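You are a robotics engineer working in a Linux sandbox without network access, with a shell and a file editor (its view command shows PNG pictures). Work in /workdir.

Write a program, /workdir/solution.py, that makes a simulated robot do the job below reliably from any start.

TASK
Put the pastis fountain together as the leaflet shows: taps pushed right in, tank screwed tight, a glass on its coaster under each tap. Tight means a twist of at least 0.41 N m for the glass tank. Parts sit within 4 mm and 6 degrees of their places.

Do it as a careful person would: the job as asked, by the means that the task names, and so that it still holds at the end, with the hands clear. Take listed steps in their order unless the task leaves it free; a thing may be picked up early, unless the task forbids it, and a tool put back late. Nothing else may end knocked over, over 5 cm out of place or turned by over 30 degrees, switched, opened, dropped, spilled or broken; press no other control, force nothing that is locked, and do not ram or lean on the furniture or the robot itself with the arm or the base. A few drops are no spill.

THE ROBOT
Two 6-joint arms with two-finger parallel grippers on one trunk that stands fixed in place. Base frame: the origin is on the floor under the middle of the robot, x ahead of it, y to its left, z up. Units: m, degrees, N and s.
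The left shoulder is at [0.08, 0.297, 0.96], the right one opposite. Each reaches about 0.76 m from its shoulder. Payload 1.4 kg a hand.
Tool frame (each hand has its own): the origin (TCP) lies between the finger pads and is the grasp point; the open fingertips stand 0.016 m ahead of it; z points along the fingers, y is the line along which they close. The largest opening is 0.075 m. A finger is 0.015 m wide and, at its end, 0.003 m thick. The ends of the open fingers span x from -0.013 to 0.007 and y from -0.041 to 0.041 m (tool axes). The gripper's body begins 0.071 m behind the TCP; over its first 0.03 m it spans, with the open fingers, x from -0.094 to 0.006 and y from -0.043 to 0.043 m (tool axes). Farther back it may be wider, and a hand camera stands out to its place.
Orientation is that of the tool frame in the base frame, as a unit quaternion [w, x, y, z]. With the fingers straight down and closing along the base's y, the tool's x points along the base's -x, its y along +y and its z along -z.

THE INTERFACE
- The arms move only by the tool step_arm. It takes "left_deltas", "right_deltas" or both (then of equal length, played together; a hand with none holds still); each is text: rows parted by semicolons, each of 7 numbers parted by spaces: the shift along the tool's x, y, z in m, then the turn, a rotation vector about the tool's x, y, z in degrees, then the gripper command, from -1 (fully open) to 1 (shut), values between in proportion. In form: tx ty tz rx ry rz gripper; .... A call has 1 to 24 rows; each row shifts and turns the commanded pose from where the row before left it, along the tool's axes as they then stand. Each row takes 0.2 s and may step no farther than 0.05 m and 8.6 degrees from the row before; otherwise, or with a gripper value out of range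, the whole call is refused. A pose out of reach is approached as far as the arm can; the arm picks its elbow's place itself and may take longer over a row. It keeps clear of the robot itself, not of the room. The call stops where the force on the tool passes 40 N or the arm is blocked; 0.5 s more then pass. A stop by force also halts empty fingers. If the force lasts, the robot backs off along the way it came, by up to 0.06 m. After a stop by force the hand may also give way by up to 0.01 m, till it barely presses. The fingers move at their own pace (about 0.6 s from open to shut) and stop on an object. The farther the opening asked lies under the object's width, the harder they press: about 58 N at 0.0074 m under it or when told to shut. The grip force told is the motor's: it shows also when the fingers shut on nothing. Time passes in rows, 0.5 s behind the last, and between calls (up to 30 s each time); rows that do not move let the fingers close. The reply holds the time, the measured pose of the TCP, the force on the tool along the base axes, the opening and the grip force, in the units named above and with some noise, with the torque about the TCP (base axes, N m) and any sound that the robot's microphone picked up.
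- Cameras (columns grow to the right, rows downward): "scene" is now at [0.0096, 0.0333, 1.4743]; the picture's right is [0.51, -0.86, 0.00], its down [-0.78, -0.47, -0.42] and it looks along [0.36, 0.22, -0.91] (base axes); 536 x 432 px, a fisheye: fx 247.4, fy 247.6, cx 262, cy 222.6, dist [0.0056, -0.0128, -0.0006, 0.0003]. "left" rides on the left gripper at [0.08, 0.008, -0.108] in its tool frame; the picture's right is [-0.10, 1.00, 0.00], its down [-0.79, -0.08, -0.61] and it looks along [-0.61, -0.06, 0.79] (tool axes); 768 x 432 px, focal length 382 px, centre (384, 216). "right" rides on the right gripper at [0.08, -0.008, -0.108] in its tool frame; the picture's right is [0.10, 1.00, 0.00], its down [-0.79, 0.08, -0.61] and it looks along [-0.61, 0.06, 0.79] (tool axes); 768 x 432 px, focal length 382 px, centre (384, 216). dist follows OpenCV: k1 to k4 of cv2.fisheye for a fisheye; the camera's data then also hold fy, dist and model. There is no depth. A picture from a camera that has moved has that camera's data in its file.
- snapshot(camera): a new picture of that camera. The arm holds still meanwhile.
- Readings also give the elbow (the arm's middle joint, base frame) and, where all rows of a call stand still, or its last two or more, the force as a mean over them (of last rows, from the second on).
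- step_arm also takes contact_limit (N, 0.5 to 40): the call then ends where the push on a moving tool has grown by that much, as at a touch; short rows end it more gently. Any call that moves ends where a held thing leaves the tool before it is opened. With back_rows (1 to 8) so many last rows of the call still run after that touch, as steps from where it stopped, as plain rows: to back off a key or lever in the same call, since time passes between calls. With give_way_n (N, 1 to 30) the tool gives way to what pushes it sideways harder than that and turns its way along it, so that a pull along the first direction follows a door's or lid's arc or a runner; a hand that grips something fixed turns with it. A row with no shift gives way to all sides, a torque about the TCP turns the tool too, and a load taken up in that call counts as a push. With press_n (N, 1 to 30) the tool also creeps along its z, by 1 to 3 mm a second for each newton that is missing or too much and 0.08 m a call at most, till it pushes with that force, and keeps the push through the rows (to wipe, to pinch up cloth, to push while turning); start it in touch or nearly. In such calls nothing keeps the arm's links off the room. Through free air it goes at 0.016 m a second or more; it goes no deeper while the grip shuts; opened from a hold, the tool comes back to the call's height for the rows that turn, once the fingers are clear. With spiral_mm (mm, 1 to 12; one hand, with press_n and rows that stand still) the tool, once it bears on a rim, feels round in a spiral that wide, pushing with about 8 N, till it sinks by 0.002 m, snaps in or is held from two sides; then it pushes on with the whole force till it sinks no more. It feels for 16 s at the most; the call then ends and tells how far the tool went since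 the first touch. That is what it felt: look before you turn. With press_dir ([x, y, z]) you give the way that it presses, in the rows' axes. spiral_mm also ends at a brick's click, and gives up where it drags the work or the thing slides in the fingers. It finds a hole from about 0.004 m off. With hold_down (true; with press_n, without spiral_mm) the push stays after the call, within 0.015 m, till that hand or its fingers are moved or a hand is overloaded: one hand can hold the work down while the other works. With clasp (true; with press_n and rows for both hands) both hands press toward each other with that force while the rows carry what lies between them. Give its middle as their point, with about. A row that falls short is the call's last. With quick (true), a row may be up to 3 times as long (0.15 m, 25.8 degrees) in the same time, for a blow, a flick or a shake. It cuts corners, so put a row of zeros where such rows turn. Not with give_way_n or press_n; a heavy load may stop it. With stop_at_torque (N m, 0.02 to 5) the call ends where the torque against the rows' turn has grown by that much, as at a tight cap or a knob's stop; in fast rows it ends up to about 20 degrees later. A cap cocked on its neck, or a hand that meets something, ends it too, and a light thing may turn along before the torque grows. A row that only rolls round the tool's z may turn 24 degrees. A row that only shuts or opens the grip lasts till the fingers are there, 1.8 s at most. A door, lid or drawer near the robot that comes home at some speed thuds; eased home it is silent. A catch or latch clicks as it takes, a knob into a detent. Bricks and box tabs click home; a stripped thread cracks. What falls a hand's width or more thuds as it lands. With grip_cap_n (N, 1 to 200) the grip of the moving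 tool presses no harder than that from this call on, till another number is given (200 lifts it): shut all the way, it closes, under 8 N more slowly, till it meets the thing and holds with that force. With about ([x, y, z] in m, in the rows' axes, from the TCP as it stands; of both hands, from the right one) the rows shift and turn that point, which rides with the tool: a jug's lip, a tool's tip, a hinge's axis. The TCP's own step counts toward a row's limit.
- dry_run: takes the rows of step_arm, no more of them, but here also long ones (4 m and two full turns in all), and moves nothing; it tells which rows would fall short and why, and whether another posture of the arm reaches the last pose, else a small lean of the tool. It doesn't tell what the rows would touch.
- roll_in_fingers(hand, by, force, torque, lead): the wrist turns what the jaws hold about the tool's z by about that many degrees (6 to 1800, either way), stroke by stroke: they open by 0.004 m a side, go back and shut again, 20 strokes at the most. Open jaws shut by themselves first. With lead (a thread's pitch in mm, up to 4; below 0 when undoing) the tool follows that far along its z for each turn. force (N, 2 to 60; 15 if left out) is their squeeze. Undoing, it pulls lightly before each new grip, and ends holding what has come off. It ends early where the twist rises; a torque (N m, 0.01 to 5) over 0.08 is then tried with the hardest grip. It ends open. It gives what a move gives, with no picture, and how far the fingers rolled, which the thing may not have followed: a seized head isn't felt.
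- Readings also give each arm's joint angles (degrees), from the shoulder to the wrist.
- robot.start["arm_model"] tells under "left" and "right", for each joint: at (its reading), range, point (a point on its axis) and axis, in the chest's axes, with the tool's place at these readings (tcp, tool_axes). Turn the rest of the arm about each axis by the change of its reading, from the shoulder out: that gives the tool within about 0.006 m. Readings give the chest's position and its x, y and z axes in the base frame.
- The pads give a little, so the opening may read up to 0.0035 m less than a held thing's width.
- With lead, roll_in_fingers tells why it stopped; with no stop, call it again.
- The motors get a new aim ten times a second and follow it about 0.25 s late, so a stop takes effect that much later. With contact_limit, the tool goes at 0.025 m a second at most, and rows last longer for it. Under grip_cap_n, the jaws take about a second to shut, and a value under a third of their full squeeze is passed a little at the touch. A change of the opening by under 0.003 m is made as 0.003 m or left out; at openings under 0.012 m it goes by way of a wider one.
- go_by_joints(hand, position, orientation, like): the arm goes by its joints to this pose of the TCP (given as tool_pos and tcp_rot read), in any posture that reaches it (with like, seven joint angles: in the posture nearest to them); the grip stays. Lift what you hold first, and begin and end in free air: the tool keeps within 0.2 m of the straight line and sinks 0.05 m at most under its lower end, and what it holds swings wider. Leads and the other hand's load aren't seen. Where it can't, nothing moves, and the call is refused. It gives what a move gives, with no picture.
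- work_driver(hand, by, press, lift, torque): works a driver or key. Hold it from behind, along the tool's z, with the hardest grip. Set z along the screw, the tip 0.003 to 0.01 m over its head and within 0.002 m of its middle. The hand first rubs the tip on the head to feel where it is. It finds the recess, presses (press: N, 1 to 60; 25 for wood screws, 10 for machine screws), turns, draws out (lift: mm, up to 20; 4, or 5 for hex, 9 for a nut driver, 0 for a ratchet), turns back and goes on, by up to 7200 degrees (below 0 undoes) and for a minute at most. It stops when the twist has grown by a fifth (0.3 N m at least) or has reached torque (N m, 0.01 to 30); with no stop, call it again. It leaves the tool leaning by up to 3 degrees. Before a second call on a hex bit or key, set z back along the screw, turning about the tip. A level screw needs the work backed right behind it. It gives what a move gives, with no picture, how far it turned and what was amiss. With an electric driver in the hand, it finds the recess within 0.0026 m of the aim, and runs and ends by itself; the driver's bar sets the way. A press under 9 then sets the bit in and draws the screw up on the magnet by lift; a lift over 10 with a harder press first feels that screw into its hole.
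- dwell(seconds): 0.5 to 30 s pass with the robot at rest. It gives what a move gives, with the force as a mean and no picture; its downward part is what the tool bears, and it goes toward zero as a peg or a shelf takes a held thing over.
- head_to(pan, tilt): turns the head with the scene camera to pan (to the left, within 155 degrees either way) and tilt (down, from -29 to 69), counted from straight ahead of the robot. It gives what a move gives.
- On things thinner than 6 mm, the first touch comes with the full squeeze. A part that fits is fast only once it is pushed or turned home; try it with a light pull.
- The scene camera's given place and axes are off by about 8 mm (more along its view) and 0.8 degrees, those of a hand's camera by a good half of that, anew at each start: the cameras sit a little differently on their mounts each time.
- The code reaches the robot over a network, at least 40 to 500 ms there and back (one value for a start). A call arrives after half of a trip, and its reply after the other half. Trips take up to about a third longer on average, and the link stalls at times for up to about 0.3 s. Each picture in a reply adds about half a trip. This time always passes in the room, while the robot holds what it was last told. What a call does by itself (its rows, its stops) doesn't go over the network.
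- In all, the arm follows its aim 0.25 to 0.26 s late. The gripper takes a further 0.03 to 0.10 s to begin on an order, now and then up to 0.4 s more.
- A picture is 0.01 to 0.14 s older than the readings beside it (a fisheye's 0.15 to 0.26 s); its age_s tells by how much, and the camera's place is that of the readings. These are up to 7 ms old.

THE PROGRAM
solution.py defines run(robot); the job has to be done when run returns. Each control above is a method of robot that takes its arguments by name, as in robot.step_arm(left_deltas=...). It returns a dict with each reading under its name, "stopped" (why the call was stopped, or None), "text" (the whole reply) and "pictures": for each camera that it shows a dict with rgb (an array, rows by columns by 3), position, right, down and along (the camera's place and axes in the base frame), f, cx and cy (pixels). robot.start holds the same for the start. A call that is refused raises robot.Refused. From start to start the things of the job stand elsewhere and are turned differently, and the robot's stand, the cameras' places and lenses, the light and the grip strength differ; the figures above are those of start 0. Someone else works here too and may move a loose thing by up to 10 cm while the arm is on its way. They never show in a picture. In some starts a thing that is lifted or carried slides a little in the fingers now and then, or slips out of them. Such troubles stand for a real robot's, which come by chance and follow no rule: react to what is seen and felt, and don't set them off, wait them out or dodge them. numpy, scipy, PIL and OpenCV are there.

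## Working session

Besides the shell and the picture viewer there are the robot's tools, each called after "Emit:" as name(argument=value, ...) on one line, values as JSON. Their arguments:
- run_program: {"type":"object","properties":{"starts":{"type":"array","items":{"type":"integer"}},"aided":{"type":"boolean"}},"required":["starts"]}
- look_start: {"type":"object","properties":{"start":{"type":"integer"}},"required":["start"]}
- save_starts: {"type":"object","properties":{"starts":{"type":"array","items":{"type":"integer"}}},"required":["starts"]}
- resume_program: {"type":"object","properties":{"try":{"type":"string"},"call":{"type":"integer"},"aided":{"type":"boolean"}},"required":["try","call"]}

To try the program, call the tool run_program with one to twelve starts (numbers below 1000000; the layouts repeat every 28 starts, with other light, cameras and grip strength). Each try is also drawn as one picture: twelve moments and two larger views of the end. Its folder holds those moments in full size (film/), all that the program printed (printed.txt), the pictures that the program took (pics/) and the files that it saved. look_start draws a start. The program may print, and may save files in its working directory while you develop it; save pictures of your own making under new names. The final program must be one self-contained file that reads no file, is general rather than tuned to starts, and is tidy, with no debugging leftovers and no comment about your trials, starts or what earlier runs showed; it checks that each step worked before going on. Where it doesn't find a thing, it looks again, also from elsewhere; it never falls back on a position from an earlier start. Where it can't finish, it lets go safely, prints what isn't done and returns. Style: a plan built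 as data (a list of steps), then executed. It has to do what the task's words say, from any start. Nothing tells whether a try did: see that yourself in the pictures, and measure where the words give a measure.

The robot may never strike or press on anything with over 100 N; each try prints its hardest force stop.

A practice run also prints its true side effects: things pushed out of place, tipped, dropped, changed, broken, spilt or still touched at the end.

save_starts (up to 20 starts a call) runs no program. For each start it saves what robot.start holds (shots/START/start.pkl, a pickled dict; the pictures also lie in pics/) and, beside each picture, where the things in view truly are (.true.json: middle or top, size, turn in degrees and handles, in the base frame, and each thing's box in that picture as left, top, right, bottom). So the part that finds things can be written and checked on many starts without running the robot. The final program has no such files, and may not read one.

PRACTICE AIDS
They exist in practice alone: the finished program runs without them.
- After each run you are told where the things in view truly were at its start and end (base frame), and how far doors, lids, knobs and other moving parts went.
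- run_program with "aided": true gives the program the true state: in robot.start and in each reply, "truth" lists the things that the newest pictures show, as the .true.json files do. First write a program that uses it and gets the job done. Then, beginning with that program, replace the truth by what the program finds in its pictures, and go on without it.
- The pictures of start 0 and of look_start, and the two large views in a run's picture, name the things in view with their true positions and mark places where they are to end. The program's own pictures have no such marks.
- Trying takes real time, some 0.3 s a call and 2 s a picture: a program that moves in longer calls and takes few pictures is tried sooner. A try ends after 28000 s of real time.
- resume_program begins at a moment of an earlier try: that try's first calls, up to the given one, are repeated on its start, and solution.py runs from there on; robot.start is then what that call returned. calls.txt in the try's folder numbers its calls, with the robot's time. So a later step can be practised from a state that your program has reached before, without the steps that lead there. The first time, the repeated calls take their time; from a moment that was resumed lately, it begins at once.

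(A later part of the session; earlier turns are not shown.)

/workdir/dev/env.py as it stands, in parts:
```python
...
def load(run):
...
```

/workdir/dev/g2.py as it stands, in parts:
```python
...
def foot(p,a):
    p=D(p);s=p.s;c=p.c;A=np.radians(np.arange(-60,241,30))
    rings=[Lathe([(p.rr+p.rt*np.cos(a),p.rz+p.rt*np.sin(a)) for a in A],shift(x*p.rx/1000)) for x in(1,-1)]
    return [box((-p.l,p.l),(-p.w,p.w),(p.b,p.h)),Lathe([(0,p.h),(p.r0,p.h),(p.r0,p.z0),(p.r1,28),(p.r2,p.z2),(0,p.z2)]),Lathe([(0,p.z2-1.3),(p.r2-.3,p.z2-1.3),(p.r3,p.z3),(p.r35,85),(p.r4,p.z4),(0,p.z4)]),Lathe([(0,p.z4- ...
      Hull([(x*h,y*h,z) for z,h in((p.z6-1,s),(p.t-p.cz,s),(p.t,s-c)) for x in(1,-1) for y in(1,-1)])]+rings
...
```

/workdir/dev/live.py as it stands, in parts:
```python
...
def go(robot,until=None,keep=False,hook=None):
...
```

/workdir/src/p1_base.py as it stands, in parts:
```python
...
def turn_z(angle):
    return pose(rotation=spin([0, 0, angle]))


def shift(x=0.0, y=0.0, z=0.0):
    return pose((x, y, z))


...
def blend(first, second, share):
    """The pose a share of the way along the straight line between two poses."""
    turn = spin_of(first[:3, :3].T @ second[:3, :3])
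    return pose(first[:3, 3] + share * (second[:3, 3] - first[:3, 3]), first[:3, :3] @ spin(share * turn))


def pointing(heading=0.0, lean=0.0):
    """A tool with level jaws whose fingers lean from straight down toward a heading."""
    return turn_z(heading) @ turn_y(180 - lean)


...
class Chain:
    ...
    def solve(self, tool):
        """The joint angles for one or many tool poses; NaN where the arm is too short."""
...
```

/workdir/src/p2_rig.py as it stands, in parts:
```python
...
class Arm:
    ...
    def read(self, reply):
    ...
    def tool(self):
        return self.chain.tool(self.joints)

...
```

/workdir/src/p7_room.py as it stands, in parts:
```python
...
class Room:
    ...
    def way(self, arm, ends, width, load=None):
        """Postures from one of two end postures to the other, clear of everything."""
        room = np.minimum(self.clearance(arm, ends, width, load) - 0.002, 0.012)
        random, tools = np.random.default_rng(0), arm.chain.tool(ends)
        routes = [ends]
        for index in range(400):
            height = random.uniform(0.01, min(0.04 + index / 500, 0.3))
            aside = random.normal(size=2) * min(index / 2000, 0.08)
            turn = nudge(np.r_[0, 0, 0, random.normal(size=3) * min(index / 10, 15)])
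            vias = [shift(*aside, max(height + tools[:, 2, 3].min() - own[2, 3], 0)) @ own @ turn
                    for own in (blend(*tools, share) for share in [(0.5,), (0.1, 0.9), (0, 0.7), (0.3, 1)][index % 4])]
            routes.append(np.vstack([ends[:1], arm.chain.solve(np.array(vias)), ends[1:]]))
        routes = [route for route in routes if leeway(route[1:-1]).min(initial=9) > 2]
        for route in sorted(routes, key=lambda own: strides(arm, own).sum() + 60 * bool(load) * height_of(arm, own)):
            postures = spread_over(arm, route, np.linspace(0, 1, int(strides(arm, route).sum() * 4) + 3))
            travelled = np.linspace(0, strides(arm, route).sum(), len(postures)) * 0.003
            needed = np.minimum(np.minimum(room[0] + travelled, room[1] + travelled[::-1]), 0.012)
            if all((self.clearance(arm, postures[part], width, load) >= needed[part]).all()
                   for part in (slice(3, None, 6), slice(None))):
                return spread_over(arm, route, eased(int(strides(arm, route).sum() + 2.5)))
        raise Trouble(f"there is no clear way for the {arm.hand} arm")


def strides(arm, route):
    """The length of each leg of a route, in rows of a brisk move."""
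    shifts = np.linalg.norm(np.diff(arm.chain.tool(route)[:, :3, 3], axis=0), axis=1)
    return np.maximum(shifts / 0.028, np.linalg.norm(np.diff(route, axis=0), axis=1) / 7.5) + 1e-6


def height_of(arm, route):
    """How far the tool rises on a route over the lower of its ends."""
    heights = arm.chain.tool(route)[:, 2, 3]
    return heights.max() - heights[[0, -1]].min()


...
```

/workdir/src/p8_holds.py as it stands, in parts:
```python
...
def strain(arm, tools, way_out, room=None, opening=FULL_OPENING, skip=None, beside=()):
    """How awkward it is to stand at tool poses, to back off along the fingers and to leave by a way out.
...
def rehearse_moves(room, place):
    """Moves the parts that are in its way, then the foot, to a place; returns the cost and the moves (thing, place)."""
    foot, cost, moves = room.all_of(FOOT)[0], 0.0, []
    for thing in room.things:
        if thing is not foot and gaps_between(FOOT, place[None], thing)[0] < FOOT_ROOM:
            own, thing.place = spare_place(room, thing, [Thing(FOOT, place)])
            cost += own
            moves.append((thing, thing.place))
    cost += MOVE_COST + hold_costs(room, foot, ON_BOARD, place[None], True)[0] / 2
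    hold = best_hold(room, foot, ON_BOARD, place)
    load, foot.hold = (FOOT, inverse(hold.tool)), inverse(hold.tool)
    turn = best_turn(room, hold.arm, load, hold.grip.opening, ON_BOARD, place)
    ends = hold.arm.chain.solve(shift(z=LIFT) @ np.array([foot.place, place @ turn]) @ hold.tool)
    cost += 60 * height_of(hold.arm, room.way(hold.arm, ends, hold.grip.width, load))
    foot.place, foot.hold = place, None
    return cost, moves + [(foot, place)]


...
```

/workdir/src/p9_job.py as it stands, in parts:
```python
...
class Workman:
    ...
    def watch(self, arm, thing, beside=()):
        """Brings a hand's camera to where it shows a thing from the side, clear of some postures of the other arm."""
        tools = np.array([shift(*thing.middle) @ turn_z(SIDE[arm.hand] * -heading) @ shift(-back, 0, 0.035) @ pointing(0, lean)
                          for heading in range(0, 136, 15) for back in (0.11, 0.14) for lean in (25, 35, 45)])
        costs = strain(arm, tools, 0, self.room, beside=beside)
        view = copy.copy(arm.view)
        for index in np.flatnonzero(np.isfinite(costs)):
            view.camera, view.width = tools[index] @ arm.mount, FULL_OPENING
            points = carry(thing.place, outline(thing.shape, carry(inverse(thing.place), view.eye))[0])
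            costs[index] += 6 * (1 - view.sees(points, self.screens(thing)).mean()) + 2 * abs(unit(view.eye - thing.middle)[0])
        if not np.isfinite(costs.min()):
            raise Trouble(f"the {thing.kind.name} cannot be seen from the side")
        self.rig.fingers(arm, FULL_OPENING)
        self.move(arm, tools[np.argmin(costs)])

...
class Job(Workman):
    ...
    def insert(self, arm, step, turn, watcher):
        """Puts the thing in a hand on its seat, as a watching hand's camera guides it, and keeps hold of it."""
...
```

```bash
cd /workdir && python3 - <<'E'
p='src/p7_room.py';s=open(p).read()
s=s.replace('''            vias = [shift(*aside, max(height + tools[:, 2, 3].min() - own[2, 3], 0)) @ own @ turn
                    for own in (blend(*tools, share) for share in [(0.5,), (0.1, 0.9), (0, 0.7), (0.3, 1)][index % 4])]
            routes.append(np.vstack([ends[:1], arm.chain.solve(np.array(vias)), ends[1:]]))
''','''            shares = [(0.5,), (0.1, 0.9), (0, 0.7), (0.3, 1)][index % 4]
            vias = [shift(*aside, max(height + tools[:, 2, 3].min() - own[2, 3], 0)) @ own @ turn
                    for own in (blend(*tools, share) for share in shares)]
            bent = ends[0] + np.outer(shares, ends[1] - ends[0]) + random.normal(size=(len(shares), 6)) * (5 + index / 30)
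            routes += [np.vstack([ends[:1], own, ends[1:]]) for own in (arm.chain.solve(np.array(vias)), bent)]
''')
s=s.replace('''        for route in sorted(routes, key=lambda own: strides(arm, own).sum() + 60 * bool(load) * height_of(arm, own)):
''','''        for route in sorted(routes, key=lambda own: strides(arm, own).sum() + (swing_of(arm, own, load[1]) if load else 0)):
''')
s=s.replace('''def height_of(arm, route):
    """How far the tool rises on a route over the lower of its ends."""
    heights = arm.chain.tool(route)[:, 2, 3]
    return heights.max() - heights[[0, -1]].min()
''','''def swing_of(arm, route, hold):
    """A cost for how far a route lifts a load over the lower of its ends, and how far it tips it."""
    places = arm.chain.tool(route) @ hold
    return 60 * (places[:, 2, 3].max() - places[[0, -1], 2, 3].min()) + np.degrees(np.arccos(places[:, 2, 2].min().clip(-1, 1))) / 8
''')
open(p,'w').write(s)
p='src/p8_holds.py';s=open(p).read()
s=s.replace("cost += 60 * height_of(hold.arm, room.way(hold.arm, ends, hold.grip.width, load))","cost += swing_of(hold.arm, room.way(hold.arm, ends, hold.grip.width, load), foot.hold)")
open(p,'w').write(s)
p='src/p9_job.py';s=open(p).read()
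s=s.replace('''        tools = np.array([shift(*thing.middle) @ turn_z(SIDE[arm.hand] * -heading) @ shift(-back, 0, 0.035) @ pointing(0, lean)
                          for heading in range(0, 136, 15) for back in (0.11, 0.14) for lean in (25, 35, 45)])
        costs = strain(arm, tools, 0, self.room, beside=beside)
''','''        tools = np.array([shift(*thing.middle) @ turn_z(SIDE[arm.hand] * -heading) @ shift(-back, 0, 0.035) @ pointing(0, lean)
                          for heading in range(0, 136, 15) for back in (0.11, 0.14, 0.18) for lean in (25, 35, 45, 60, 75)])
        costs = strain(arm, tools, 0, self.room, beside=beside) + 20 * np.linalg.norm(tools[:, :3, 3] - thing.middle, axis=1)
''')
open(p,'w').write(s)
E
cd dev; (OMP_NUM_THREADS=1 timeout 1500 python3 fake.py "[13,8]" > /tmp/f1.txt 2>&1 &) ; OMP_NUM_THREADS=1 timeout 1500 python3 fake.py "[25,27,3]" > /tmp/f2.txt 2>&1 ; cat /tmp/f1.txt /tmp/f2.txt
cat > /workdir/solution.py <<'E'
import sys;sys.path.insert(0,'/workdir/dev')
import live
def run(robot): live.go(robot, keep=True)
E
```

```text
13 64s 743 foL30 (0.55 0.28 40 top30 oh0 47s) coL20 coL30 glL30 glL30 blL30 taL36/2 taL44 seL20 taL38 siR30 siL38 liL45  
8 45s 891 coR30 foL30/1 (0.46 -0.02 -89 top70 oh0 30s) coR38 coL30 glR30 glL30 blL30 taR20 taR28/2 seL30 taL38 siR38 liR38  
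25 74s 798 foR30 (0.43 -0.02 -10 top31 oh0 57s) coR20 coL30 glR20 glL30 blL20 taR28 taR20/3 seL20 taL38 siR30 liR30  
27 57s 646 (0.54 0.23 -115 top-0 oh0 40s) coL10 coL10 glL30 glL20 blL30 taL28 taL36/2 seL30 taL38 siL38 liL38  
3 64s 840 foR30 (0.43 0.01 79 top30 oh0 47s) coL30 coR30 glL30 glR30 blL20 taR28/2 taR20 seL20 taL38 siL38 liR38  
```

Emit:
run_program(starts=[0,13], aided=true)

```text
start 0: the program ran to its end; ended at 955 s after 738 calls; force stops 0; side effects: none; picture: runs/024_start0/film.png
truly, at the start (base frame, m): fountain foot middle [0.497, 0.157, 0.811], turned -63.0 degrees; blue coaster middle [0.436, 0.332, 0.749], turned -89.0 degrees; blue coaster middle [0.459, -0.039, 0.749], turned 127.0 degrees; pastis glass middle [0.535, 0.341, 0.779], turned -89.0 degrees; pastis glass middle [0.543, -0.023, 0.779], turned -89.0 degrees; tap block middle [0.511, 0.451, 0.762], turned -11.0 degrees; little tap middle [0.445, -0.128, 0.771], turned -89.0 degrees; little tap middle [0.525, -0.126, 0.771], turned -89.0 degrees; rubber seal middle [0.432, 0.517, 0.754], turned -89.0 degrees; ice sieve middle [0.593, -0.142, 0.763], turned -18.0 degrees; fountain lid middle [0.554, -0.256, 0.763], turned 66.0 degrees; glass tank middle [0.536, 0.57, 0.792], turned 116.0 degrees; yellow parts board middle [0.554, 0.16, 0.749], turned -89.0 degrees
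truly, at the end (base frame, m): fountain foot middle [0.5, 0.089, 0.811], turned 10.0 degrees; blue coaster middle [0.428, 0.075, 0.767], turned 122.0 degrees; pastis glass middle [0.428, 0.075, 0.801], turned -94.0 degrees; tap block middle [0.5, 0.089, 0.884], turned -172.0 degrees; little tap middle [0.456, 0.084, 0.88], turned -173.0 degrees; ice sieve middle [0.5, 0.09, 0.987], turned -9.0 degrees; fountain lid middle [0.501, 0.089, 1.023], turned 104.0 degrees; glass tank middle [0.5, 0.089, 0.946], turned -98.0 degrees
done: ['lid'] ['first glass: the coaster is not where it was', 'first tap: the tap does not go into its seat', 'second tap: the tap is not in its seat'] calls 738 real 1886

start 13: the program ran to its end; ended at 1079 s after 733 calls; force stops 0; side effects: none; picture: runs/024_start13/film.png
truly, at the start (base frame, m): fountain foot middle [0.572, 0.232, 0.811], turned 164.0 degrees; blue coaster middle [0.406, 0.368, 0.749], turned -134.0 degrees; blue coaster middle [0.397, 0.06, 0.748], turned -45.0 degrees; pastis glass middle [0.56, 0.421, 0.779], turned -178.0 degrees; pastis glass middle [0.562, 0.103, 0.779], turned 172.0 degrees; tap block middle [0.388, 0.196, 0.759], turned 41.0 degrees; little tap middle [0.451, -0.099, 0.771], turned -90.0 degrees; little tap middle [0.531, -0.098, 0.771], turned -90.0 degrees; rubber seal middle [0.446, 0.546, 0.754], turned -90.0 degrees; fountain lid middle [0.428, -0.243, 0.763], turned 117.0 degrees; glass tank middle [0.548, 0.603, 0.792], turned 127.0 degrees; yellow parts board middle [0.564, 0.187, 0.749], turned -90.0 degrees
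truly, at the end (base frame, m): fountain foot middle [0.545, 0.275, 0.811], turned -140.0 degrees; blue coaster middle [0.6, 0.322, 0.767], turned -139.0 degrees; blue coaster middle [0.49, 0.23, 0.767], turned 28.0 degrees; pastis glass middle [0.491, 0.23, 0.801], turned -148.0 degrees; tap block middle [0.545, 0.275, 0.884], turned 37.0 degrees; little tap middle [0.51, 0.248, 0.88], turned -141.0 degrees; ice sieve middle [0.545, 0.275, 0.987], turned 47.0 degrees; fountain lid middle [0.544, 0.275, 1.023], turned 170.0 degrees; glass tank middle [0.545, 0.275, 0.946], turned -57.0 degrees
done: ['lid'] ['tap block: the block does not go into its seat', 'lid: the sieve is not where it was'] calls 733 real 2195
```

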